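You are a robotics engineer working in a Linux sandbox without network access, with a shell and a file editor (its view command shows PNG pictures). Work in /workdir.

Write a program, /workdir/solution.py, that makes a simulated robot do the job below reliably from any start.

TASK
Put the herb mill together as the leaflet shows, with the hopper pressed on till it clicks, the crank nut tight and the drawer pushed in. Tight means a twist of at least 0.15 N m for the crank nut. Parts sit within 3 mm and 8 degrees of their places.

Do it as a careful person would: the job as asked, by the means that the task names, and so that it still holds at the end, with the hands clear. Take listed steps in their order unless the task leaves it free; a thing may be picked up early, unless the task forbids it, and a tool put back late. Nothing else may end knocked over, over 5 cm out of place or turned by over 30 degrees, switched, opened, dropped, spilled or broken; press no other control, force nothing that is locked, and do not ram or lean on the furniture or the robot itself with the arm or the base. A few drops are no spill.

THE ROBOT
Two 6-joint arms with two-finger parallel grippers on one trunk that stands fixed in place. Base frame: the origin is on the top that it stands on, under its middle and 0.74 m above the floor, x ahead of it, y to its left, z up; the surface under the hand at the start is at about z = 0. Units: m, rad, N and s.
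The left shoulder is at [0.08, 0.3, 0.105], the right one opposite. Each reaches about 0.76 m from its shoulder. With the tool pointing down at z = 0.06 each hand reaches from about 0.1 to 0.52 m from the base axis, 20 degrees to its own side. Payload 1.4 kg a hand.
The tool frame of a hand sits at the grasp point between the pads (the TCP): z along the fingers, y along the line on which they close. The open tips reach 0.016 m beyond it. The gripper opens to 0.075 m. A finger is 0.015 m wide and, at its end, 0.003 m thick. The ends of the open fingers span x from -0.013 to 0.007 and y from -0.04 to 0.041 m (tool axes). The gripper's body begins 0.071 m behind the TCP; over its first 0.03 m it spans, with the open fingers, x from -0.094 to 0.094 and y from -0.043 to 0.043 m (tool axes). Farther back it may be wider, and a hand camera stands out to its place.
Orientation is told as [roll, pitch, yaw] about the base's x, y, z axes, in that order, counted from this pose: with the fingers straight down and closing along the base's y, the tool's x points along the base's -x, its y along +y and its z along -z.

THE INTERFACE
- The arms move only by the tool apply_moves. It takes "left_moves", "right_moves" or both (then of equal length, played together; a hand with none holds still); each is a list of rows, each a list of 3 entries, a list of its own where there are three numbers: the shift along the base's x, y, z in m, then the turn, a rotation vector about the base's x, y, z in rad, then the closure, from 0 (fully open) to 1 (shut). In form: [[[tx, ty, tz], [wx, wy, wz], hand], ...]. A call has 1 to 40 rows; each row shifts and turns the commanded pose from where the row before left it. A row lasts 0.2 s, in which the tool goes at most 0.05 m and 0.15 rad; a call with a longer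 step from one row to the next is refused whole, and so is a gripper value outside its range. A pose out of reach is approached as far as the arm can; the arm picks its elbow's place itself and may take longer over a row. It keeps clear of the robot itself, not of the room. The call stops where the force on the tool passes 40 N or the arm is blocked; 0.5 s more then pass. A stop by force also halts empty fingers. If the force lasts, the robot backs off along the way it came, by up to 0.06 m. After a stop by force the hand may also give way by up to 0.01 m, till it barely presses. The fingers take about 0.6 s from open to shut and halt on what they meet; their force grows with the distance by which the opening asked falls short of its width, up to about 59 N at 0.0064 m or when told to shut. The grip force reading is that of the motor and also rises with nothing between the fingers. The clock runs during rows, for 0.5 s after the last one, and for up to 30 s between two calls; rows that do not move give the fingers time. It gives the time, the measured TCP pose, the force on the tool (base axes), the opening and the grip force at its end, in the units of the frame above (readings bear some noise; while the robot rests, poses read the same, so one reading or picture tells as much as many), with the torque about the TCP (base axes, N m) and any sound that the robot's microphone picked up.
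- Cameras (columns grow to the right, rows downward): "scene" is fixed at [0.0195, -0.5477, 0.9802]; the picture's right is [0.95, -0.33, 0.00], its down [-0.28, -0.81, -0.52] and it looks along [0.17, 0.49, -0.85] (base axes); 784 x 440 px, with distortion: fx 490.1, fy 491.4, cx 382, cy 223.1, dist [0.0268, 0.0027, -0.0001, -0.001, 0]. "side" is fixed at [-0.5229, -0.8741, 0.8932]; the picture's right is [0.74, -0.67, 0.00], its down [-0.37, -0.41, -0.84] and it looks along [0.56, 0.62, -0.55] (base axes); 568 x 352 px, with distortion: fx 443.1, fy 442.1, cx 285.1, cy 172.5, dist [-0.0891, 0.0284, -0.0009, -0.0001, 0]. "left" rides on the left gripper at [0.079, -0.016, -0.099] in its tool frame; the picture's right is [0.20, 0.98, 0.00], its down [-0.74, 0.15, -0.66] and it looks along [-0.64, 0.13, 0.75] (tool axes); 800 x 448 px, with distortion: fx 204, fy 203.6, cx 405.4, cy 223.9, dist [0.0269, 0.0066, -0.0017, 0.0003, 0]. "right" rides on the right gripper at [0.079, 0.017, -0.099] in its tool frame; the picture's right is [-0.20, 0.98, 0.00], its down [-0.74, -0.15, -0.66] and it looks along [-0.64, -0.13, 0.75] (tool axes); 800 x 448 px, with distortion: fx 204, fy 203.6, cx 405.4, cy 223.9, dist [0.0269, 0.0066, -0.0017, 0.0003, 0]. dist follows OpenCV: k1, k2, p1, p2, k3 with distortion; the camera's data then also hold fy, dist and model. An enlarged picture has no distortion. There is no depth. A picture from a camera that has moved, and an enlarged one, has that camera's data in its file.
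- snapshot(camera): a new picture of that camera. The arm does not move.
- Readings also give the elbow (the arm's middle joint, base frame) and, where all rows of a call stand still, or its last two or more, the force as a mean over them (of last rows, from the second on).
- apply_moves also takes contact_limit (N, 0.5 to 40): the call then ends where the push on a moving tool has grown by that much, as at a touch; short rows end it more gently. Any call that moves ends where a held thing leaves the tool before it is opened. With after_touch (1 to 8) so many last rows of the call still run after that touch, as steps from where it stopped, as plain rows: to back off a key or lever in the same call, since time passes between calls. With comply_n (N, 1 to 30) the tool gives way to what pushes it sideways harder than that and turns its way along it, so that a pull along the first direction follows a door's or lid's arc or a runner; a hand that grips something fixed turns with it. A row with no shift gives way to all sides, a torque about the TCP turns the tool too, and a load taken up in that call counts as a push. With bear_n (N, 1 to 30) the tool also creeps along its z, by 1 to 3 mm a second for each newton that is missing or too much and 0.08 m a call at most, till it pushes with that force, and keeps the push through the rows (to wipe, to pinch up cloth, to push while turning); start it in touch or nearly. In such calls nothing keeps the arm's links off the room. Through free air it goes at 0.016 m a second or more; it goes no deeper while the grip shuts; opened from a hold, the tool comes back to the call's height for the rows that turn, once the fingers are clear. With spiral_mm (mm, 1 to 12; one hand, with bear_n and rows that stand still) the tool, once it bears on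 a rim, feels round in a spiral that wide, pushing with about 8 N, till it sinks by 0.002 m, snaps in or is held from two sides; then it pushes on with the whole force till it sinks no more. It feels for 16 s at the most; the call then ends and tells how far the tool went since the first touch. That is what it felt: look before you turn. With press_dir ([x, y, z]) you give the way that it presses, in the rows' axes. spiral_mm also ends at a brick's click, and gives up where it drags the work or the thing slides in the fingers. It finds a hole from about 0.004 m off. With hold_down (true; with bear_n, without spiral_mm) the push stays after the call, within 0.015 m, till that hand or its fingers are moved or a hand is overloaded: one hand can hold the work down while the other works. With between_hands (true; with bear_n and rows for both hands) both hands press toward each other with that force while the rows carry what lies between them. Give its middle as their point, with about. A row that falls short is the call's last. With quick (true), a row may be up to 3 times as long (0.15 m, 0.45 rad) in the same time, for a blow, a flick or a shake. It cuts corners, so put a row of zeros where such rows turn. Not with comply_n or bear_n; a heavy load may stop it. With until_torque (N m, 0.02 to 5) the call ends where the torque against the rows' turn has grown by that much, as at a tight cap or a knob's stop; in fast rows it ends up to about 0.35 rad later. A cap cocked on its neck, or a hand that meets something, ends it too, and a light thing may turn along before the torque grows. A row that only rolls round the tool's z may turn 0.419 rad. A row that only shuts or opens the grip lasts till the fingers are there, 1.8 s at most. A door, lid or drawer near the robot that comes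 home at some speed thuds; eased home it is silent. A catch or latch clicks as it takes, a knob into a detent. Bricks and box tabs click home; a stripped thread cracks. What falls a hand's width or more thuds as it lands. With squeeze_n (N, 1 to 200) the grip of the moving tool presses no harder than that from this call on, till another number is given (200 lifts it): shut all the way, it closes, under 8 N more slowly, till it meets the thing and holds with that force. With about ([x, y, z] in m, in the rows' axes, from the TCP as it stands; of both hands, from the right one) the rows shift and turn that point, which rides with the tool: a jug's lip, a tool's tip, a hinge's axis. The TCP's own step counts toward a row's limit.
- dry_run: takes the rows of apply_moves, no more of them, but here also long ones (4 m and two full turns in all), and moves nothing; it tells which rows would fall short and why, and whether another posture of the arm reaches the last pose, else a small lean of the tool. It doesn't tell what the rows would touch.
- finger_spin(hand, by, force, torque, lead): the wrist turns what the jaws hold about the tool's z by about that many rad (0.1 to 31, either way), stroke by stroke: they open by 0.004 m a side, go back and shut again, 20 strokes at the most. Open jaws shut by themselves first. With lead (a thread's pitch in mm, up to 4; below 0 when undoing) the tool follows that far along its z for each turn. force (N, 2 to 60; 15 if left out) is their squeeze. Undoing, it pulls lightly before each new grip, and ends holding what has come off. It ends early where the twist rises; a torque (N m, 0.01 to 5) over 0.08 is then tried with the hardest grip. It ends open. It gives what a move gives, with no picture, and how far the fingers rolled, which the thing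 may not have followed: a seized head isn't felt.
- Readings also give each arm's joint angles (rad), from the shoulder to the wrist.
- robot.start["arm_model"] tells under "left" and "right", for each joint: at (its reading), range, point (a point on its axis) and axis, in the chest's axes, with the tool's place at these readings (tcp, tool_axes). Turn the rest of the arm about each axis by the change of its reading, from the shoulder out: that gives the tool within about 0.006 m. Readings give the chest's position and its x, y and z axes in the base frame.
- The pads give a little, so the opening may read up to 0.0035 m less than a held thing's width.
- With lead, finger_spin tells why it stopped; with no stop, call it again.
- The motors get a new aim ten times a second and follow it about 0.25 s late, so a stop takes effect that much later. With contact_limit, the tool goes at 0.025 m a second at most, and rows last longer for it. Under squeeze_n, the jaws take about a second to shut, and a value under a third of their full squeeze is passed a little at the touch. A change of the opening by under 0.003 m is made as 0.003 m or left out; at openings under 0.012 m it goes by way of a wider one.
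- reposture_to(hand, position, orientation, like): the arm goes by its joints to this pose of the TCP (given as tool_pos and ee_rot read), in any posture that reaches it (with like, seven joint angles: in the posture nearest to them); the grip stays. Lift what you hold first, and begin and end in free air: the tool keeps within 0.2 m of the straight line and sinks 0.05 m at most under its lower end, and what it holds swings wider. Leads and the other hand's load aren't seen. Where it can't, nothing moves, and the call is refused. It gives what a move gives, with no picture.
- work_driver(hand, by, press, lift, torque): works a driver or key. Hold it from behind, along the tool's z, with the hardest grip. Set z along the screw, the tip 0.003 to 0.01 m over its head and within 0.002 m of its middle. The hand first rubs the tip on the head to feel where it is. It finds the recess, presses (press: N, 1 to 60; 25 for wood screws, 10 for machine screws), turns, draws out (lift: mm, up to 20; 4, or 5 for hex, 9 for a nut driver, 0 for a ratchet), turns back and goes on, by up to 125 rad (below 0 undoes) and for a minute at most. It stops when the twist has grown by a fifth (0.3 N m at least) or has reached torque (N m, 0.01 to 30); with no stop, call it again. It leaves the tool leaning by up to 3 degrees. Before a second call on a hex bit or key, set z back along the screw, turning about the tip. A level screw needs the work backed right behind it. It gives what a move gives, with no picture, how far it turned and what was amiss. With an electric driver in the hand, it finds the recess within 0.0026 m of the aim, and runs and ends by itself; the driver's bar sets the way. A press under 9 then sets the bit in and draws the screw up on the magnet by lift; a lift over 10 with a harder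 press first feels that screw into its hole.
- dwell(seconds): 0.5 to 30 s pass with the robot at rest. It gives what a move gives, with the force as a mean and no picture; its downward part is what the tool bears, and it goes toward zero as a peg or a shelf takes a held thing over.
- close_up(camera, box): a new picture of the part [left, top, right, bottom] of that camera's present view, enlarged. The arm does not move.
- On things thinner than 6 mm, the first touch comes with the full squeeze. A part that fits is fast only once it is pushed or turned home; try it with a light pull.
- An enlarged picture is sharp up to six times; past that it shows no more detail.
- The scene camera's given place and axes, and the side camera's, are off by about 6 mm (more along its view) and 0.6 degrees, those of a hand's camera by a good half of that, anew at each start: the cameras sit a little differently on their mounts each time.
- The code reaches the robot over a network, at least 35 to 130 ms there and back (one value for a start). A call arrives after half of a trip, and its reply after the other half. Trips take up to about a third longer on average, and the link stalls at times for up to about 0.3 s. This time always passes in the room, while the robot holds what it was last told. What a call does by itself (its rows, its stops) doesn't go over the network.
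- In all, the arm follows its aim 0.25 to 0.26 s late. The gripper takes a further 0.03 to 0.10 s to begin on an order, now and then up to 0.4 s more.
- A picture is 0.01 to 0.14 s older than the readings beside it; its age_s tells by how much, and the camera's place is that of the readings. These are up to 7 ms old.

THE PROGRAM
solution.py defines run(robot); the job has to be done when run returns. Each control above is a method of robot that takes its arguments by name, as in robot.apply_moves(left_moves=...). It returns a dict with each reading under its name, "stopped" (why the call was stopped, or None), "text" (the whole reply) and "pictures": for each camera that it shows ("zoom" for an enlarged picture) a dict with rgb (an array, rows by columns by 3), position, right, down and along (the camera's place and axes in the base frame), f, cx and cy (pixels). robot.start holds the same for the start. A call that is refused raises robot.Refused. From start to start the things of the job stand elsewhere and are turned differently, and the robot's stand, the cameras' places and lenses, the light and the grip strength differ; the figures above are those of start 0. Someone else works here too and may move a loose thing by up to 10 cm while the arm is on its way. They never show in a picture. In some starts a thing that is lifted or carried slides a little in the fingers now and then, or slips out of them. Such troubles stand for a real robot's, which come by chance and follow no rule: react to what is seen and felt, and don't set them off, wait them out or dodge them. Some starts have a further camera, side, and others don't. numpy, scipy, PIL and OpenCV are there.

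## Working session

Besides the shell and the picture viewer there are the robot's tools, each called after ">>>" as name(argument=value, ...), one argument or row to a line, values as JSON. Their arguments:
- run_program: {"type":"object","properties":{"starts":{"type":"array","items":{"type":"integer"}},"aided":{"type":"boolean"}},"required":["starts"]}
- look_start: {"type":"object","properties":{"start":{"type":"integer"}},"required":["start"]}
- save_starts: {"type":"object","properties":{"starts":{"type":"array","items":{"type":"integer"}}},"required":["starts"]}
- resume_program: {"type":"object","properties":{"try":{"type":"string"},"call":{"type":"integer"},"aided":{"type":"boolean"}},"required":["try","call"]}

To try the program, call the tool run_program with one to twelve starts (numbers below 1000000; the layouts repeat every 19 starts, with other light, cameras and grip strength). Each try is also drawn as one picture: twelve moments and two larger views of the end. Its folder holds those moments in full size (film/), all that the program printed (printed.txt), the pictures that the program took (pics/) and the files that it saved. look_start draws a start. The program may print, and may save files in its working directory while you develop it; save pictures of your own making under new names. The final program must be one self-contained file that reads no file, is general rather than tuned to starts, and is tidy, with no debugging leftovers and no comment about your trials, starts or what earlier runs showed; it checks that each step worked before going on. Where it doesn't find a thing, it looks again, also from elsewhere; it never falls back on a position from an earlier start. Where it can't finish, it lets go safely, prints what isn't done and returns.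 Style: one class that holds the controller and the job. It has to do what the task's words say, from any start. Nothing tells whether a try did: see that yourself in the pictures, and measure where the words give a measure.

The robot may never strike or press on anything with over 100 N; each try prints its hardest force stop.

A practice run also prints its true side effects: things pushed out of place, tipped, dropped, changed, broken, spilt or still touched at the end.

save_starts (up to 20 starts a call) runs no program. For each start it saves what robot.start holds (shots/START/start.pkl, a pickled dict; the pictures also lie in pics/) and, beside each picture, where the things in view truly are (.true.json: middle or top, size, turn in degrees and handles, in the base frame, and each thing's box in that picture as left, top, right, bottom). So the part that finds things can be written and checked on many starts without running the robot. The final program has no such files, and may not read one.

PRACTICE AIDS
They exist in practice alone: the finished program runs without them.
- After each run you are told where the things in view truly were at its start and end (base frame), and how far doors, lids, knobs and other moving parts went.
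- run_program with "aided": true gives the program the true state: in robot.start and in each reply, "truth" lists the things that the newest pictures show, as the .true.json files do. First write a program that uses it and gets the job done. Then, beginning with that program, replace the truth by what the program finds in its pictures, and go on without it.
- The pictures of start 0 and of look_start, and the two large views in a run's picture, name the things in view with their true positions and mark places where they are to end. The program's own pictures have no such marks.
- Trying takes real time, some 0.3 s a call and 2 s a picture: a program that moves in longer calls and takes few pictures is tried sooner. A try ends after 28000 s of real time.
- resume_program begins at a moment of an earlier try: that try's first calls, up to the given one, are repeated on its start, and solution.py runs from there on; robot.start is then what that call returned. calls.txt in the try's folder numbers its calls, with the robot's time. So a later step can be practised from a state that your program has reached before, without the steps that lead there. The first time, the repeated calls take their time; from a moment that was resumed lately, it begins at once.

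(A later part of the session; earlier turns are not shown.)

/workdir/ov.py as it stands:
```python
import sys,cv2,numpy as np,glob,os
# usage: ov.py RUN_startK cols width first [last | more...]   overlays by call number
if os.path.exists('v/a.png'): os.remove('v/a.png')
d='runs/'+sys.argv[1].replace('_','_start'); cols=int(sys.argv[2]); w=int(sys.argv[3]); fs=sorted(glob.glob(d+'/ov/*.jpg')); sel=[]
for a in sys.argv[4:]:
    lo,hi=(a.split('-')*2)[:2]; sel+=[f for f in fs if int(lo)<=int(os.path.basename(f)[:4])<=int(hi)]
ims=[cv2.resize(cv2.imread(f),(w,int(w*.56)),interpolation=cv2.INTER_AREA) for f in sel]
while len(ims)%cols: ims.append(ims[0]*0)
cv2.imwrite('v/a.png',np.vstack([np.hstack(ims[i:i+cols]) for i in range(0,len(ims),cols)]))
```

```bash
cd /workdir && cat src/g_motion.py; cat lg.sh; cat dev_tail.py
```

```text
    # ------------------------------------------------------------ moving

    def joints_for(self, side, tools):
        return arm_joints(inverse(self.pose(side + " foot")) @ tools)

    def tools_at(self, side, joints):
        return self.pose(side + " foot") @ arm_frames(joints)[-1]

    def send(self, side, twists, **options):
        """Plays rows on one arm, up to a stop."""
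        hand = self.things[side]
        rows = [[twist[:3].tolist(), twist[3:].tolist(), float(hand.closure)] for twist in twists]
        for first in range(0, len(rows), 40):
            for twist in twists[first:first + 40]:
                hand.aim = arm_joints(nudged(arm_frames(hand.aim)[-1], twist))
            reply = self.robot.apply_moves(**{side + "_moves": rows[first:first + 40]}, **options)
            self.read(reply)
            hand.adrift |= "out of reach" in reply["text"]
            if reply["stopped"]:
                hand.adrift = self.things[OTHER[side]].adrift = True
                break
        return reply

    def reset_aim(self, side):
        """After a stop the motors' aim is unknown. An absolute order sets it to where the arm stands."""
        hand = self.things[side]
        hand.aim = np.clip(hand.reading + hand.droop, *JOINT_RANGE)
        pose = FEET[side] @ arm_frames(hand.aim)[-1] @ inverse(FINGERS_DOWN)
        with suppress(self.robot.Refused):
            angles = Rotation.from_matrix(pose[:3, :3]).as_euler("xyz")
            self.read(self.robot.reposture_to(hand=side, position=pose[:3, 3].tolist(), orientation=angles.tolist()))
            hand.adrift = False

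    @staticmethod
    def lead(hand, joints):
        """How far the motors' aim has to lie past the joints, against friction and weight."""
        return hand.droop + hand.sense * (hand.lag + LOAD_LAG * overhang(joints))

    def drive(self, side, path, pace=.75, free=True, **options):
        """Takes an arm along a path of true joint values. Where it moves freely, it learns its lead."""
        hand = self.things[side]
        if hand.adrift:
            self.reset_aim(side)
        aim, here, twists = hand.aim, hand.joints, []
        for joints in path:
            moving = np.abs(joints - here) > .0015
            hand.sense = np.where(moving, np.sign(joints - here), hand.sense)
            wanted = joints - (self.flaw_shares(joints, hand.sense) * hand.flaws).sum(0)
            following = np.where(moving, wanted + self.lead(hand, joints), aim)
            twists += list(rows_between(aim, following, pace))
            aim, here = following, np.where(moving, joints, here)
        driven = aim != hand.aim
        twists[-1:] = np.outer([.6, .3, .1, 0] if len(twists) > 3 else [1, 0], twists[-1])
        reply = self.send(side, twists, **options)
        if reply["stopped"] and free:
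            raise Setback(f"the {side} arm was {reply['stopped']}")
        short = (hand.aim - hand.reading - self.lead(hand, hand.reading)) * driven
        if free and np.abs(short).max() > (.25 if hand.adrift else .07):
            hand.adrift = True
            raise Setback(f"the {side} arm doesn't get there")
        if free and not hand.adrift:
            hand.droop, hand.lag = hand.droop + .4 * short, hand.lag + .15 * short * hand.sense
        elif not hand.adrift:
            hand.droop = hand.droop + .3 * np.clip(short, -.01, .01)
        return reply

    def aim_at(self, side, *aims):
        """Takes the motors' aim through the given joints."""
        aims = [self.things[side].aim, *aims]
        return self.send(side, np.vstack([rows_between(a, b, .35) for a, b in zip(aims, aims[1:])] + [np.zeros((2, 6))]))

    def line(self, side, goal, step=.01, **options):
        """Takes a hand straight to a pose."""
        start = self.pose(side)
        twist = twist_between(start, goal)
        count = int(max(norm(twist[:3]), .1 * norm(twist[3:])) / step) + 1
        path = self.joints_for(side, nudged(start, np.outer(np.arange(1, count + 1) / count, twist)))
        if joint_room(path).min() < 0:
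            raise Setback(f"the {side} hand can't reach that far")
        return self.drive(side, path, **options)

    def settle(self, side, goal, within=.001):
        """Takes a hand straight to a pose near by, and mends what it falls short of it."""
        for _ in range(4):
            miss = twist_between(self.pose(side), goal)
            if norm(miss[:3]) + .03 * norm(miss[3:]) < within:
                break
            self.line(side, goal, pace=.4)

    def rise(self, side, height):
        """Lifts a hand straight up, leaning it outward where the arm needs that."""
        tool, path = self.pose(side), []
        while tool[Z, 3] < height:
            out = unit((tool[:3, 3] - FEET[side][:3, 3]) * [1, 1, 0])
            choices = nudged(shift(.01 * UP) @ tool, np.outer(np.arange(0, .3, .02), np.r_[0, 0, 0, np.cross(out, UP)]))
            joints = self.joints_for(side, choices)
            best = np.minimum(joint_room(joints), .08).argmax()
            if joint_room(joints[best]) < -.05:
                break
            tool = choices[best]
            path.append(joints[best])
        if path:
            self.drive(side, path[1::2] + path[-1:])

    def fingers(self, side, gap, squeeze=FULL_SQUEEZE):
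        """Sets the gripper and returns its opening."""
        self.things[side].closure = np.clip(1 - gap / FULL_GAP, 0, 1)
        self.send(side, np.zeros((2, 6)), squeeze_n=squeeze)
        return self.things[side].gap

    def balls(self, side, joints, gap=None, load=None):
        """The centres and radii of balls that fill an arm and its load, and the room that each should have."""
        frames = [self.pose(side + " foot") @ frame for frame in arm_frames(joints)]
        local = hand_balls(self.things[side].gap if gap is None else gap)
        wishes = np.clip(.003 + .2 * (FINGER_TIP - local[:, Z]), 0, .02)
        if load is not None:
            local, wishes = np.vstack([local, np.c_[load, np.zeros(len(load))]]), np.r_[wishes, np.full(len(load), .008)]
        centres = [moved(frames[-1], local[:, :3])] + [moved(frames[joint], [centre]) for joint, *centre, _ in LINK_BALLS]
        return (np.concatenate(centres, -2), np.r_[local[:, 3], [ball[-1] for ball in LINK_BALLS]],
                np.r_[wishes, np.full(len(LINK_BALLS), .025)])

    def load(self, side):
        """Points that span what a hand holds, in its frame."""
        name = self.held_by(side)
        return moved(self.things[name].pose, PARTS[name].hull) if name else None

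    def obstacles(self, *ignored):
        return [(self.pose(name), self.things[name].shape) for name in self.known_things()
                if name not in ignored and self.things[name].parent not in SIDES] + [(np.eye(4), STAND)]

    def apart(self, side, joints, others):
        """For each of an arm's joints, its distance from the other arm at any of that one's."""
        centres, radii, _ = self.balls(side, joints, load=self.load(side))
        theirs, sizes, _ = self.balls(OTHER[side], np.array(others), load=self.load(OTHER[side]))
        mine, few = (np.flatnonzero((size > .015) | (np.arange(len(size)) % 5 == 0)) for size in (radii, sizes))
        between = cdist(centres[:, mine].reshape(-1, 3), theirs[:, few].reshape(-1, 3)) - np.tile(sizes[few], len(theirs))
        return (between.min(1).reshape(len(joints), -1) - radii[mine]).min(1)

    def clearance(self, side, joints, obstacles, gap=None, load=None, margin=0., other=None):
        """The room round an arm at each of the joints, as a share of what it should have, up to 1.

        Other lists joints of the other arm to keep off. Till the parts are all found, any place may hold one.
        """
        centres, radii, wishes = self.balls(side, joints, gap, load)
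        points, known = centres.reshape(-1, 3), self.known_things()
        if all(name in known for name in PARTS):
            room = points[:, Z] - ground_height(moved(inverse(self.pose("bench")), points))
        else:
            tallest = MILL_HEIGHT if "spindle" in self.fitted and "base" not in known else TALLEST_PART
            room = points[:, Z] - tallest * (norm(points[:, :2] - FEET[side][:2, 3], axis=1) > .12)
        for pose, shape in obstacles:
            local = moved(inverse(pose), points)
            near = np.einsum("ij,ij->i", local, local) < (np.abs(shape.faces).max() * 1.2 + .09) ** 2
            room[near] = np.minimum(room[near], distance_to(shape, local[near]))
        shares = ((room.reshape(centres.shape[:-1]) - radii) / np.maximum(wishes, margin)).min(-1)
        if other is not None:
            shares = np.minimum(shares, 1 + (self.apart(side, joints, other) - self.arms_apart) / .03)
        return np.minimum(1, shares)

    def room_round(self, side, joints):
        """The clearance of an arm on its way, with its load, at each of the joints."""
        return self.clearance(side, joints, self.obstacles(), load=self.load(side), margin=.025,
                              other=[self.things[OTHER[side]].joints])

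    def route(self, side, goal):
        """A clear path to the joints: straight if that will do, else where two trees of raised postures meet."""
        start, room = self.things[side].joints, partial(self.room_round, side)

        def clear(a, b):
            steps = np.linspace(a, b, int(norm(b - a) / .05) + 5)
            needed = np.minimum.reduce([np.minimum(.8, end - .1 + 2 * norm(steps - joints, axis=1))
                                        for end, joints in zip(ends, (start, goal))])
            return all((room(steps[first::4]) > needed[first::4]).all() for first in (2, 0, 1, 3))

        def shortened(path):
            for _ in range(25):
                ahead = np.r_[0, np.cumsum(norm(np.diff(path, axis=0), axis=1))]
                near, far = np.sort(np.clip(self.rng.uniform(-.2, 1.2, 2), 0, 1)) * ahead[-1]
                a, b = (np.array([np.interp(at, ahead, joint) for joint in path.T]) for at in (near, far))
                if norm(b - a) < far - near - .05 and clear(a, b):
                    path = np.vstack([path[ahead < near], a, b, path[ahead > far]])
            return list(path[1:])

        ends, trees = room(np.array([start, goal])), ([[start]], [[goal]])
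        if ends[1] < 0 or joint_room(goal) < 0:
            return None
        if clear(start, goal):
            return [goal]
        for k in range(150):
            mine, theirs = trees[k % 2], trees[1 - k % 2]
            branch = mine[int(self.rng.random() ** .5 * len(mine))]
            twists = (self.rng.normal(size=(16, 6)) * [1, 1, .7, 5, 5, 5] + [0, 0, .7, 0, 0, 0]) * self.rng.uniform(.01, .06)
            steps = arm_joints(nudged(arm_frames(branch[-1])[-1], twists))
            steps = steps[(joint_room(steps) > .06) & (room(steps) > min(.8, room(branch[-1][None])[0]))]
            if len(steps) and clear(branch[-1], step := steps[0]):
                mine.append(branch + [step])
                facing = min(theirs, key=lambda other: norm(other[-1] - step) + 3 * self.rng.random())
                if clear(step, facing[-1]):
                    return shortened(np.array(mine[-1] + facing[::-1])[::-1 if k % 2 else 1])
        return None

    def lowered(self, side, path):
        """A path let down toward the bench as far as is clear, so that a load hasn't far to fall."""
        corners = np.vstack([self.things[side].joints, path])
        steps = np.vstack([np.linspace(a, b, int(norm(b - a) / .07) + 2)[1:] for a, b in zip(corners, corners[1:])])
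        tools, sags, clear = self.tools_at(side, steps), np.zeros(len(steps)), np.arange(len(steps) - 1)
        while len(clear):
            joints = self.joints_for(side, shift(np.outer(sags[clear] + .005, -UP)) @ tools[clear])
            clear = clear[(self.room_round(side, joints) >= 1) & (joint_room(joints) > .1)]
            sags[clear] += .005
        ahead = np.cumsum(norm(np.diff(steps, axis=0, prepend=corners[:1]), axis=1))
        sags = np.minimum(SAG_RATE * ahead, (sags + SAG_RATE * np.abs(ahead[:, None] - ahead)).min(1))
        return self.joints_for(side, shift(np.outer(sags, -UP)) @ tools)

    def travel(self, side, goal):
        self.make_room(side, np.linspace(self.things[side].joints, goal, 8))
        path = self.route(side, goal)
        if path is None:
            self.rise(side, self.pose(side)[Z, 3] + .04)
            path = self.route(side, goal)
        if path is None:
            raise Setback(f"the {side} arm finds no clear way")
        if self.held_by(side):
            self.drive(side, self.lowered(side, path), pace=.45)
        else:
            self.drive(side, path)

    def rest(self, side, other=None):
        """Draws an arm back over its own side of the bench, and off the given joints of the other arm."""
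        choices = RESTS * [np.sign(FEET[side][Y, 3]), 1, 1, 1, 1, 1]
        room = self.clearance(side, choices, self.obstacles(), load=self.load(side), margin=.02, other=other)
        for goal in choices[room > max(.1, .9 * room.max())]:
            if norm(self.things[side].joints - goal) < .1:
                return
            if (path := self.route(side, goal)) is not None:
                self.drive(side, path)
                return

    def make_room(self, side, postures):
        """Has the other arm keep off these joints of an arm."""
        if self.apart(side, postures, [self.things[OTHER[side]].joints]).min() < self.arms_apart:
            self.rest(OTHER[side], postures)
#!/bin/bash
# lg.sh RUN_K [regex to keep] [from] [to]
d=runs/${1%_*}_start${1#*_}; awk -v a=${3:-0} -v b=${4:-99999} '$1>=a && $1<=b' $d/log.txt | grep -E "${2:-.}" | sed "s/{.pace.: 0\.[0-9]*}//; s/{.pace.: 0\.[0-9]*, /{/; s/  */ /g; s/\[ /[/g; s/ \]/]/g" | cut -c1-${W:-190}


# ================================================================ DEV
import os, pickle, time, json, glob
np.set_printoptions(precision=1, suppress=True, linewidth=200)
START = int(os.getcwd().split('start')[-1].split('_')[0]) if 'start' in os.getcwd() else 0

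class Proxy:
    def __init__(s, robot): s._r, s.n, s.t, s.start, s.Refused, s.truth = robot, 0, 0, robot.start, robot.Refused, {}
    def __getattr__(s, k):
        def f(**a):
            s.n += 1; r = getattr(s._r, k)(**a); s.t = r.get('t', s.t); s.last = r if 'left_ft_force' in r else getattr(s, 'last', None)
            for t in (r.get('truth') or []): s.truth[t['name']] = t
            extra = [l for l in r['text'].split('\n') if not l.startswith(('t:', 'left_', 'right_', 'chest', 'taken', 'stops so')) and 'joints allow' not in l and 'of its own' not in l and l.strip()]
            if extra and (k not in ('snapshot', 'close_up') or 'heard' in r['text']): LOG(s, 'REPLY', extra)
            return r
        return f

def LOG(robot, *a):
    with open('log.txt', 'a') as f: print('%4d %6.1f' % (robot.n, robot.t), *a, file=f)

class Dev(MillBuilder):
    def __init__(s, robot, resume=None):
        robot = Proxy(robot); s.moves = []; s.k = 0
        os.makedirs('ov', exist_ok=True)
        if resume:
            s.__dict__.update(pickle.load(open(resume, 'rb'))); s.robot = robot; s.postures = looking_postures(np.random.default_rng(0))
            for h in SIDES: s.things[h].__dict__.setdefault('droop', np.zeros(6)); s.things[h].__dict__.setdefault('lag', LAG); s.things[h].adrift = True
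            s.__dict__.setdefault('tight', False); s.__dict__.setdefault('clicked', 'bush' in s.fitted); robot.n = int(resume.split('_')[-1][:-4])
            for n, t in s.things.items():
                if n in PARTS and t.shape and n != "spindle": t.shape = PARTS[n].shape
        else: super().__init__(robot)
    def log(s, *a): LOG(s.robot, *a)
    def checkpoint(s, tag):
        for v in s.lenses.values(): v.layers = {}
        pickle.dump({k: v for k, v in s.__dict__.items() if k not in ('robot', 'postures', 'moves') and not callable(v)}, open(f'ck_{tag}_{s.robot.n}.pkl', 'wb'))
    def try_match(s, view, name):
        eye = view.eye; prior = s.pose(name); cov = s.against(name, eye + ' camera')[1]; fit = super().try_match(view, name)
        quiet = getattr(s, 'quiet', None)
        if quiet is not None: quiet.append((support(fit), '%s%+.0f' % (name, prior[2, 2]), merit(fit)))
        if fit is None: s.log('  match', eye, name, None); return fit
        if quiet is None: s.log('  match', eye, name, 'score %.2f sur %.0f n %d' % (fit.score, fit.surprise, len(fit.marks.points)), 'd', twist_between(prior, fit.pose) * 1000, 'sd', np.sqrt(np.diag(cov)) * 1000, 'px/mm %.1f' % (fit.marks.scale / 1000))
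        view.__dict__.setdefault('drawn', []).append((pixels(view, moved(fit.pose, fit.marks.points)), fit.score, name, support(fit)))
        im = view.rgb[..., ::-1].copy(); best = {}
        for d in view.drawn:
            if d[2] not in best or d[3] > best[d[2]][3]: best[d[2]] = d
        if quiet is not None: best = {0: max(best.values(), key=lambda d: d[3])}
        for uv, sc, _, _ in best.values():
            for u in uv: cv2.circle(im, tuple(int(round(a * 16)) for a in np.clip(u, -99, 9999)), 16, (255, 255, 0) if sc > .3 else (255, 0, 255), -1, cv2.LINE_AA, 4)
        view.__dict__.setdefault('n', s.robot.n)
        if quiet is None and getattr(s, 'keep', None) and name in s.keep: pickle.dump((Record(**{**vars(view), 'layers': {}, 'image': None}), fit.pose, s.cover(view.pose[:3, 3], moved(fit.pose, s.things[name].shape.points), [name])), open('fit_%s_%04d.pkl' % (name, view.n), 'wb'))
        cv2.putText(im, '%d %s ' % (view.n, eye[0]) + ' '.join('%s %.2f' % (d[2], d[1]) for d in best.values()), (4, 28), 0, 1, (0, 255, 255), 2)
        cv2.imwrite('ov/%04d.jpg' % view.n, im)
        return fit
    def drive(s, side, path, *a, **k):
        h = s.things[side]; before = (h.reading.copy(), h.aim.copy(), h.sense.copy()); goal = s.tools_at(side, path[-1]); p0 = s.pose(side)
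        try: return super().drive(side, path, *a, **k)
        finally:
            s.moves.append((side, *before, h.reading.copy(), h.aim.copy(), h.sense.copy(), path[-1] - h.joints, dict(k)))
            s.log('drive', side, 'by', (goal - p0)[:3, 3] * 1000, 'to', goal[:3, 3] * 1000, 'err', twist_between(goal, s.pose(side)) * 1000, 'dq', (h.joints - path[-1]) * 1000, 'F', np.array(s.robot.last[side + '_ft_force']), 'Mz', s.robot.last[side + '_moment'][2], k or '')
    def reset_aim(s, side):
        super().reset_aim(side); s.log('RESET', side, s.things[side].adrift)
    def aim_at(s, side, *aims):
        h = s.things[side]; p0 = s.pose(side); d = aims[0] - h.aim; r = super().aim_at(side, *aims)
        s.log('AIM', side, d * 1000, 'tilt %.0f' % np.degrees(np.arccos(-p0[2, 2])), 'moved', twist_between(p0, s.pose(side)) * 1000, 'F', np.array(r[side + '_ft_force'])); return r
    def watch(s, side, name, seat, height, guide):
        r = super().watch(side, name, seat, height, guide)
        s.log('WATCH', name, 'h %.1f -> %.1f aside %.1f' % (height * 1000, r[1] * 1000, r[0] * 1000), rel(s, name, s.over_seat(name, seat, height, guide), guide), 'gap %.1f' % (s.things[side].gap * 1000), spin(s) if 'spindle' in s.fitted else ''); return r
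    def plan(s, name, skew):
        t0 = time.process_time(); r = super().plan(name, skew)
        s.log('PLAN', name, 'skew', skew, 'err', s.err(name), r and (r[0], 'tilt %.0f' % np.degrees(np.arccos(-r[1][2, 2])), r[2] and (r[2][0][0][:3, 3] * 1000, 'z%.1f' % r[2][0][0][2, 2])), '%.0fs' % (time.process_time() - t0)); return r
    def step(s, what, *a):
        s.log('STEP', what, *a); s.checkpoint(what + ''.join(a))
        try: r = getattr(super(), what)(*a)
        except Exception as e:
            import traceback; s.log('SETBACK', what, *a, repr(e), [f.name for f in traceback.extract_tb(e.__traceback__)][1:]); raise
        s.log('END', what, *a, *(('h %.1f' % (s.height(a[0]) * 1000), s.err(a[0]), s.robot.truth.get(NAME[a[0]], {}).get('centre')) if a else ())); return r
    def fit(s, name): return s.step('fit', name)
    def press_hopper(s): return s.step('press_hopper')
    def tighten_nut(s): return s.step('tighten_nut')
    def set_upright(s): return s.step('set_upright')
    def survey(s, *names):
        r = super().survey(*names)
        if len(names) > 1: s.log('LEAN', r, (s.pose('nut')[:3, 3] - moved(s.pose('hopper'), RIM_HEIGHT * UP)) * 1000, 'base', (s.pose('nut') - s.pose('base'))[:2, 3] * 1000, 'sd', np.sqrt(np.diag(s.against('nut', 'hopper')[1]))[:3] * 1000)
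        return r
    def push_drawer(s): return s.step('push_drawer')
    def set_up_base(s): return s.step('set_up_base')
    def face(s, side, *a, **k):
        r = super().face(side, *a, **k)
        if not r: s.log('NOFACE', side)
        return r
    def fingers(s, side, gap, *a):
        r = super().fingers(side, gap, *a); s.log('fingers', side, '%.1f -> %.1f' % (gap * 1000, r * 1000), 'N', s.robot.last[side + '_finger_force']); return r
    def turn_to_key(s, name, ratings):
        s.log('KEY', name, ratings.round() if name == 'base' else 'best %.0f at %d of %d, median %.0f' % (ratings.max(), ratings.argmax(), len(ratings), np.median(ratings))); return super().turn_to_key(name, ratings)
    def free_hand(s, side): s.log('FREE', side, s.held_by(side), 'gap %.1f' % (s.things[side].gap * 1000)); return super().free_hand(side)
    def find_held(s, side, name):
        r = super().find_held(side, name); s.log('HELD', name, r, 'gap %.1f' % (s.things[side].gap * 1000), s.err(name)); return r
    def turn_nut(s, side, stroke, *a, **k):
        r = super().turn_nut(side, stroke, *a, **k); s.log('NUT', len(stroke), k, r, 'h %.1f' % (s.height('nut') * 1000), s.robot.truth.get(NAME['nut'], {}).get('centre')); return r
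    def finish(s): pickle.dump(s.moves, open('moves.pkl', 'wb')); s.log('END cpu', time.process_time(), 'rss', __import__('resource').getrusage(0).ru_maxrss // 1024)
    def err(s, name):
        t = s.robot.truth.get(NAME[name])
        if not t or name not in s.known_things(): return '?'
        P = s.pose(name); e = (moved(P, PARTS[name].middle) - t['centre']) * 1000
        return '%s tilt %.0f/%s yaw %.0f/%s' % (e, np.degrees(np.arccos(np.clip(P[2, 2], -1, 1))), t.get('tilt'), np.degrees(heading(P)), t.get('yaw'))
    def identify(s, place, names):
        s.quiet = []; r = super().identify(place, names); q, s.quiet = s.quiet, None
        s.log('IDENT', names, place * 1000, '->', r, s.err(r) if r else '', ' '.join('%s:%.0f/%.2f' % (n, u, m) for u, n, m in sorted([max(e for e in q[:-1] if e[1] == k) for k in {e[1] for e in q[:-1]}], reverse=True)[:3] + q[-1:]))
        return r
NAME={'base':'mill base','ring':'ring burr','spindle':'burr spindle','hopper':'mill hopper','bush':'bearing bush','lid':'hopper lid','crank':'mill crank','nut':'crank nut','drawer':'mill drawer'}
def rel(b, name, target, other='base'):
    R = b.pose('base')[:3, :3]; t = twist_between(target, b.pose(name)); sd = np.sqrt(np.diag(b.against(name, other)[1]))
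    return 'off %s sd %s' % (t * 1000, sd * 1000)
def spin(b): return 'tip %s yaw %.0f'%(moved(inverse(b.pose('base'))@b.pose('spindle'),(0,0,.113))*1000,np.degrees(heading(b.pose('spindle'))))
def search_all(b):
    b.get_bearings()
    x,y=every(np.arange(-.22,.34,.06),np.arange(-.48,.49,.06)); keep=(x<.17)|(np.abs(y)>.2)
    b.search(moved(b.pose('bench'),np.c_[x,y,0*x][keep]),8)
    for s in SIDES: b.rest(s)
    b.checkpoint('found')
def resume(robot, tag):
    t = robot.start['t']
    if t < 1: return Dev(robot)
    return Dev(robot, sorted(glob.glob(f'/workdir/runs/*_start{START}/ck_{tag}_*.pkl'))[-1])
```

```bash
cd /workdir && W=200 ./lg.sh 049_115 'WATCH crank|SETB|STEP|KEY' | tail -50
```

```text
 13 12.7 STEP set_up_base
 36 80.9 KEY base [223. -86. 7. -101.]
 56 136.7 KEY ring best 51 at 39 of 79, median -15
 68 169.8 STEP fit ring
 87 195.4 KEY ring best 66 at 39 of 79, median -4
 109 209.8 STEP fit spindle
 159 262.3 STEP fit hopper
 221 323.3 STEP press_hopper
 236 345.5 STEP fit bush
 299 399.4 STEP fit lid
 348 443.2 STEP fit crank
 354 449.8 KEY spindle best 135 at 10 of 53, median 58
 374 482.0 WATCH crank h 37.5 -> 39.3 aside 4.6 off [1.8 -2.2 1.8 -64.2 45.4 43.3] sd [2. 1.7 2. 11.1 14.9 24.] gap 21.3 tip [-0.5 -1.7 162.4] yaw -93
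 377 484.0 WATCH crank h 28.5 -> 26.1 aside 1.7 off [0.4 -1.3 -2.4 -15.7 3.2 3.1] sd [1.9 1.6 2. 10.6 13.8 19.] gap 21.3 tip [-0.5 -1.9 162.4] yaw -93
 380 485.4 WATCH crank h 30.5 -> 28.6 aside 2.1 off [0.8 -1.7 -1.9 -1.8 6.4 3.2] sd [1.9 1.6 2. 11.7 13.7 22.2] gap 21.3 tip [-0.3 -2. 162.4] yaw -94
 383 486.9 WATCH crank h 32.5 -> 31.4 aside 1.6 off [0.7 -1.3 -1.1 0.9 2.4 -3.9] sd [1.9 1.6 2. 10.7 12.9 17.8] gap 21.3 tip [-0.2 -2.1 162.4] yaw -94
 386 488.3 WATCH crank h 32.5 -> 31.9 aside 0.5 off [0.2 -0.4 -0.6 0.9 3.3 -2.] sd [1.8 1.6 2. 10.3 12.4 15.5] gap 21.3 tip [-0.2 -2.2 162.4] yaw -94
 389 490.2 WATCH crank h 19.5 -> 19.6 aside 1.4 off [1.2 0.5 0.1 2.6 1.2 -3.4] sd [1.8 1.6 2. 11.6 13. 23.7] gap 21.3 tip [-0.4 -2.3 162.4] yaw -94
 392 491.8 WATCH crank h 14.5 -> 16.4 aside 1.5 off [0.5 1.2 1.9 -1.7 -4.2 10.5] sd [1.3 0.6 0.6 8.5 11.7 25.] gap 21.3 tip [-1.1 -2. 162.4] yaw -94
 395 493.5 WATCH crank h 18.4 -> 18.8 aside 1.4 off [1.2 -0.4 0.4 -4. -6.4 1.1] sd [1.4 0.8 1. 11.2 12.2 24.7] gap 21.3 tip [-0.5 -2.3 162.4] yaw -94
 398 495.3 WATCH crank h 18.4 -> 17.4 aside 1.5 off [-0.6 -1.2 -1. 0.5 5.9 -5.4] sd [1.4 0.9 1.1 11.7 12.6 25.] gap 21.3 tip [-0.4 -2.4 162.5] yaw -94
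 401 496.9 WATCH crank h 18.4 -> 20.8 aside 1.2 off [1. -0.3 2.4 0.4 -3.8 -4.8] sd [1.5 1. 1.2 12. 12.8 24.5] gap 21.3 tip [-0.4 -2.5 162.5] yaw -94
 404 498.8 WATCH crank h 5.5 -> 16.0 aside 5.1 off [1.8 3.7 10.4 26.2 -28. 34.6] sd [1.6 1.2 1.5 12.3 13.3 29.1] gap 21.3 tip [-0.3 -2.5 162.5] yaw -95
 407 505.3 WATCH crank h 4.5 -> 16.5 aside 7.9 off [4. 4.3 12. 25.5 -40. 90.2] sd [1.4 0.7 0.6 9.5 12.6 27.6] gap 21.3 tip [-0.6 -2.4 162.4] yaw -100
 410 507.8 WATCH crank h 21.5 -> 16.9 aside 2.7 off [-1.5 0.5 -4.7 5. 10.2 -56.3] sd [1.5 1.1 1.3 11.9 13.3 25.9] gap 21.3 tip [-0.4 -2.5 162.4] yaw -97
 413 509.4 WATCH crank h 23.5 -> 20.5 aside 2.8 off [0.8 -2.1 -3. -7.7 8.6 -22.9] sd [1.7 1.3 1.6 12.4 13.6 25.1] gap 21.3 tip [-0.4 -2.7 162.4] yaw -95
 416 510.9 WATCH crank h 25.5 -> 23.5 aside 2.7 off [1. -1.9 -2. -0.8 8.6 -22.4] sd [1.7 1.4 1.7 12.4 13.6 24.] gap 21.3 tip [-0.3 -2.8 162.4] yaw -94
 419 512.3 WATCH crank h 27.5 -> 25.5 aside 1.5 off [0.6 -1.3 -2. -3.7 2.7 0.2] sd [1.8 1.4 1.7 12.4 13.6 23.7] gap 21.3 tip [-0.3 -2.8 162.4] yaw -94
 422 514.1 WATCH crank h 5.5 -> 15.8 aside 2.7 off [-0.8 1.7 10.3 16.7 -24.4 25.9] sd [1.8 1.5 1.9 12.7 14. 28.7] gap 21.3 tip [-0.4 -2.4 162.4] yaw -95
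 425 520.6 WATCH crank h 4.5 -> 1.7 aside 2.1 off [-1.3 -1.3 -2.8 -5.2 11.3 -2.5] sd [0.5 0.4 1.9 12.3 13.7 39.6] gap 21.3 tip [-0.7 -1.6 162.4] yaw -95
 428 522.2 WATCH crank h -3.0 -> 0.4 aside 0.4 off [0.2 -0.2 3.4 2. -7.8 -1.] sd [0.4 0.4 1.8 11.9 13. 34.6] gap 21.3 tip [-1.1 -1.1 162.4] yaw -95
 436 536.6 SETBACK fit crank Setback("the spindle's shank doesn't show") ['fit', 'read_shank']
 447 563.8 STEP fit crank
 447 563.8 SETBACK fit crank Setback("the spindle's shank doesn't show") ['fit', 'read_shank']
 456 588.8 STEP fit crank
 456 588.8 SETBACK fit crank Setback("the spindle's shank doesn't show") ['fit', 'read_shank']
 465 609.8 STEP fit crank
 465 609.8 SETBACK fit crank Setback("the spindle's shank doesn't show") ['fit', 'read_shank']
 474 629.6 STEP fit crank
 474 629.6 SETBACK fit crank Setback("the spindle's shank doesn't show") ['fit', 'read_shank']
 483 650.0 STEP fit crank
 483 650.0 SETBACK fit crank Setback("the spindle's shank doesn't show") ['fit', 'read_shank']
```

```bash
cd /workdir && W=220 ./lg.sh 049_115 '.' 420 448; ls runs/049_start115 | head -40
```

```text
 420 514.1 drive right by [-0.7 1.2 -20.] to [368.3 -131.9 169.] err [-2. 1.7 10.5 18.1 -23.3 5.7] dq [0.2 -22.6 -6.5 4.6 -14.8 -3.] F [2.8 -3.9 6.6] Mz 0.02 {'free': False}
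 421 514.1 match right spindle None
 421 514.1 match right crank score 0.55 sur 0 n 241 d [-0. 0. 0.1 0. 0.1 -0.5] sd [0.2 0.9 1.1 17.9 8.2 7.4] px/mm 3.6
 422 514.1 match left spindle score 0.43 sur 1 n 102 d [0.7 -0.7 -0.9 1.1 18.1 -32.3] sd [1. 0.8 0.6 9.3 10.9 37.6] px/mm 3.0
 422 514.1 match left crank score 0.25 sur 1 n 279 d [0.4 -1.1 -0.7 -4.4 0.4 2.9] sd [1.5 1.4 1.9 9.7 9.6 7.2] px/mm 3.6
 422 514.1 match left crank score 0.26 sur 0 n 283 d [-1.1 0.8 -0.2 -9.8 1.4 -4.2] sd [3.4 3.3 3.5 26.8 26.8 26.] px/mm 3.6
 422 514.1 WATCH crank h 5.5 -> 15.8 aside 2.7 off [-0.8 1.7 10.3 16.7 -24.4 25.9] sd [1.8 1.5 1.9 12.7 14. 28.7] gap 21.3 tip [-0.4 -2.4 162.4] yaw -95
 423 520.6 drive right by [1.4 -1.2 -11.3] to [368.5 -131.9 167.9] err [-0.6 -0.9 -2.4 -1.9 9.6 -1.6] dq [-2.2 4. 3.3 2.9 0.2 -0.7] F [-4.5 0.6 -4.] Mz -0.06 {'free': False}
 424 520.6 match right spindle score 0.49 sur 1 n 43 d [0.9 2.4 2.1 17.8 7.8 4.6] sd [2. 1.7 1.8 10.4 13.3 41.3] px/mm 2.6
 424 520.6 match right crank score 0.56 sur 0 n 233 d [-0. -0. -0.3 -3.6 2.2 -0.7] sd [0.2 0.9 1.1 17.9 8.2 7.4] px/mm 3.5
 425 520.6 match left spindle score 0.33 sur 0 n 21 d [2. -0. -0.5 6.2 -2.6 0.3] sd [1. 0.8 0.6 8.6 9.2 39.2] px/mm 3.0
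 425 520.6 match left spindle score 0.30 sur 8 n 137 d [-2. 2.3 3.9 -81. 22.9 7.6] sd [3.2 3.1 3.1 26.4 26.6 46.5] px/mm 3.1
 425 520.6 match left crank score 0.21 sur 1 n 259 d [0.2 0.4 0.6 -1.6 -2.6 2.8] sd [1.2 0.6 1.9 9.7 9.6 6.3] px/mm 3.6
 425 520.6 match left crank score 0.27 sur 2 n 260 d [0.6 2.5 1.9 -1.8 -31.2 -12.2] sd [3.2 3.1 3.5 26.8 26.8 25.8] px/mm 3.6
 425 520.6 WATCH crank h 4.5 -> 1.7 aside 2.1 off [-1.3 -1.3 -2.8 -5.2 11.3 -2.5] sd [0.5 0.4 1.9 12.3 13.7 39.6] gap 21.3 tip [-0.7 -1.6 162.4] yaw -95
 426 522.2 drive right by [1. 1.1 -4.7] to [369.2 -132. 160.6] err [-0.7 0.2 3.5 5.4 -6.6 -0.2] dq [-0.5 -8.5 -1.7 2.5 -4.2 0.6] F [3.5 -3. 5.8] Mz -0.03 {'free': False}
 427 522.2 match right spindle score 0.54 sur 2 n 43 d [0.4 -1.3 -0.1 -15.5 5.2 3.2] sd [1.6 1.2 1.8 9.9 12.8 49.6] px/mm 2.7
 427 522.2 match right crank score 0.59 sur 0 n 231 d [-0. -0. -0.1 -2.6 -0.2 -0.1] sd [0.2 0.9 1.1 18. 8.2 7.4] px/mm 3.6
 428 522.2 match left spindle score 0.34 sur 1 n 22 d [-3.2 0.9 1. 2.9 10.9 -1.4] sd [1. 0.8 0.5 8.1 9.1 34.7] px/mm 3.1
 428 522.2 match left spindle score 0.38 sur 0 n 45 d [1.3 -0.6 0.3 -9.1 8.9 -1.5] sd [3.2 3.1 3. 26.3 26.6 42.7] px/mm 3.0
 428 522.2 match left crank score 0.22 sur 2 n 273 d [0.3 -0.2 -1.3 -13. 2.5 4.5] sd [1.1 0.6 1.8 9.4 9.1 6.2] px/mm 3.5
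 428 522.2 match left crank score 0.25 sur 2 n 259 d [1. 2.4 1.4 3.4 -11.9 -20.8] sd [3.2 3.1 3.5 26.7 26.6 25.8] px/mm 3.6
 428 522.2 WATCH crank h -3.0 -> 0.4 aside 0.4 off [0.2 -0.2 3.4 2. -7.8 -1.] sd [0.4 0.4 1.8 11.9 13. 34.6] gap 21.3 tip [-1.1 -1.1 162.4] yaw -95
 429 524.0 fingers right 31.0 -> 31.1 N 0.1
 430 526.4 drive right by [-3.8 -19.7 34.6] to [364.8 -151.5 195.5] err [1.7 0.3 -2.2 -4.8 6.7 -0.4] dq [2.2 10.9 -5.6 0.7 4.4 2.2] F [1. 0.5 -2.8] Mz -0.06 
 431 526.4 match left base score 0.62 sur 2 n 110 d [1.2 0. -0.8 -0.6 -2.7 1.6] sd [0.9 0.8 0.8 2.7 2.9 2.9] px/mm 2.3
 431 526.4 match left crank score 0.22 sur 3 n 317 d [0.5 1.1 1.5 -37.5 6. -2.6] sd [1.1 1. 2. 40. 40.1 20.1] px/mm 3.0
 431 526.4 match left crank score 0.68 sur 29 n 313 d [4.2 -1.3 13.8 160.5 -10.4 35.7] sd [3.2 3.2 3.6 47.2 47.2 32.1] px/mm 3.1
 432 526.4 match right base score 0.50 sur 2 n 54 d [-0.4 0.5 -1.7 0.2 -0.1 0.7] sd [2.1 1.6 1.8 4.5 7.1 5.1] px/mm 2.0
 432 526.4 match right crank score 0.59 sur 7 n 286 d [-2.1 0. 2.1 6. 1.5 15.7] sd [1.2 0.7 1. 6.2 8.8 7.6] px/mm 3.1
 433 529.0 drive right by [-84. -62.5 31.9] to [284.2 -214.1 225.4] err [-0.1 0.8 -3.8 -1.3 9.7 0.6] dq [5.9 2.8 10.3 -4.9 3.5 4.4] F [1.2 0.3 3.4] Mz -0.01 
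 434 529.0 match right crank score 0.52 sur 0 n 324 d [-0.3 0.6 0.7 -0.8 -2.3 5.1] sd [1.6 1.6 2.2 6.4 9.3 7.1] px/mm 3.5
 435 536.6 drive right by [157.4 36.5 30.8] to [442.9 -177.7 252.2] err [0.6 1.5 -0.2 7.4 2.1 7.5] dq [-1.2 5.1 -4.4 1.9 -10.8 -4.7] F [-3.2 -1. -3.5] Mz -0.06 
 436 536.6 match right crank score 0.53 sur 5 n 319 d [-0.5 -1.4 -0. 4.7 1.1 13.1] sd [1.9 1.7 1.9 6.2 9.4 7.] px/mm 3.4
 436 536.6 NOFACE left
 436 536.6 NOFACE right
 436 536.6 SETBACK fit crank Setback("the spindle's shank doesn't show") ['fit', 'read_shank']
 436 536.6 FREE left None gap 21.3
 437 541.7 drive left by [0. -0. 50.] to [294.7 -35.8 195.8] err [-0.3 -0.4 2.3 -6.3 -2.8 1.1] dq [-1.4 -3.7 -1.6 -0.9 -0.8 -2.9] F [-1. 0.9 -3.7] Mz -0.06 
 437 541.7 FREE right None gap 31.1
 438 545.1 drive left by [-31.2 336. 56.5] to [263.2 299.8 254.6] err [1.9 -1.4 0.7 -6.6 1.1 4.5] dq [-4.9 8.3 -6.5 -0.6 -0.4 -11.4] F [1.6 -0.9 -2.] Mz 0.1 
 439 549.9 drive right by [-190.8 -126.4 5.3] to [253.1 -301.4 258.5] err [-0.3 -0.9 -0.8 -3.7 -6. 4.2] dq [-4.7 -8.3 9.7 -7.4 -2.5 -9.4] F [1.5 0.6 3.8] Mz 0.09 
 440 552.5 drive right by [57.7 38.5 -105.2] to [310.5 -263.8 152.5] err [-1. -1.8 -0.4 -5. 4.3 -2.] dq [-4.1 -0.2 1.1 3.7 5.5 -2.3] F [-4.2 1.2 -2.4] Mz 0.05 
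 441 552.5 match right base score 0.55 sur 1 n 140 d [-1.2 1.5 -0.5 -1.2 -1.5 -2.6] sd [3.1 2.7 1.8 4.4 7.5 20.8] px/mm 2.4
 442 556.9 drive right by [-35.1 310.2 39.8] to [274.8 44.6 192.3] err [0.1 5.4 0.1 12.9 -1. 1.6] dq [3.9 8.8 -8.7 -10.1 -3. 4.9] F [-1.7 -5.3 -4.2] Mz 0.08 
 443 556.9 match right base score 0.49 sur 3 n 134 d [1.8 -0.7 -1.1 0.1 -2.7 4.5] sd [2.2 2.9 1.8 7.3 5.2 7.6] px/mm 2.6
 444 559.9 drive right by [88.8 -203.7 72.8] to [363.9 -153.6 266.1] err [-0.2 -0.7 -0.9 -3.1 0.1 2.8] dq [-1.4 -2.9 6.3 -3.9 -0.6 -5.4] F [2.4 3. 4.] Mz 0.01 
 445 559.9 match right crank score 0.60 sur 2 n 325 d [1.2 -1.1 -0.4 -7.1 -4.8 -1.4] sd [2.7 2.8 2.1 6.6 7.8 21.3] px/mm 4.6
 446 563.8 drive right by [76.9 -102. -26.8] to [441.2 -255.6 238.3] err [-0.4 0.1 -1.4 -0.3 4. -4.5] dq [0.8 -0.1 5. -1.5 2.1 4.9] F [-5.1 0. -5.9] Mz -0.07 
 447 563.8 match right crank score 0.65 sur 5 n 293 d [-0.8 -0.6 -0.4 4.5 -8.7 9.] sd [2.2 2.1 1.8 5.3 8.1 8.8] px/mm 4.8
 447 563.8 STEP fit crank
 447 563.8 NOFACE left
 447 563.8 NOFACE right
 447 563.8 SETBACK fit crank Setback("the spindle's shank doesn't show") ['fit', 'read_shank']
 447 563.8 FREE left None gap 21.3
 447 563.8 FREE right None gap 31.1
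 448 571.3 drive right by [-187.7 -46. 21.7] to [253.2 -301.5 258.7] err [-0.5 -1.1 0.2 -5.4 -3.6 3.7] dq [-3.9 -4.3 2.3 -1.6 -0.4 -9.3] F [0.6 0.5 4.2] Mz 0.05 
calls.txt
ck_fitbush_236.pkl
ck_fitcrank_348.pkl
ck_fitcrank_447.pkl
ck_fitcrank_456.pkl
ck_fitcrank_465.pkl
ck_fitcrank_474.pkl
ck_fitcrank_483.pkl
ck_fithopper_159.pkl
ck_fitlid_299.pkl
ck_fitring_68.pkl
ck_fitspindle_109.pkl
ck_press_hopper_221.pkl
ck_set_up_base_13.pkl
film
film.png
log.txt
moves.pkl
ov
pics
printed.txt
solution.py
```

```bash
cd /workdir && python3 ov.py 049_115 3 520 421-440
```

```text
(no output)
```

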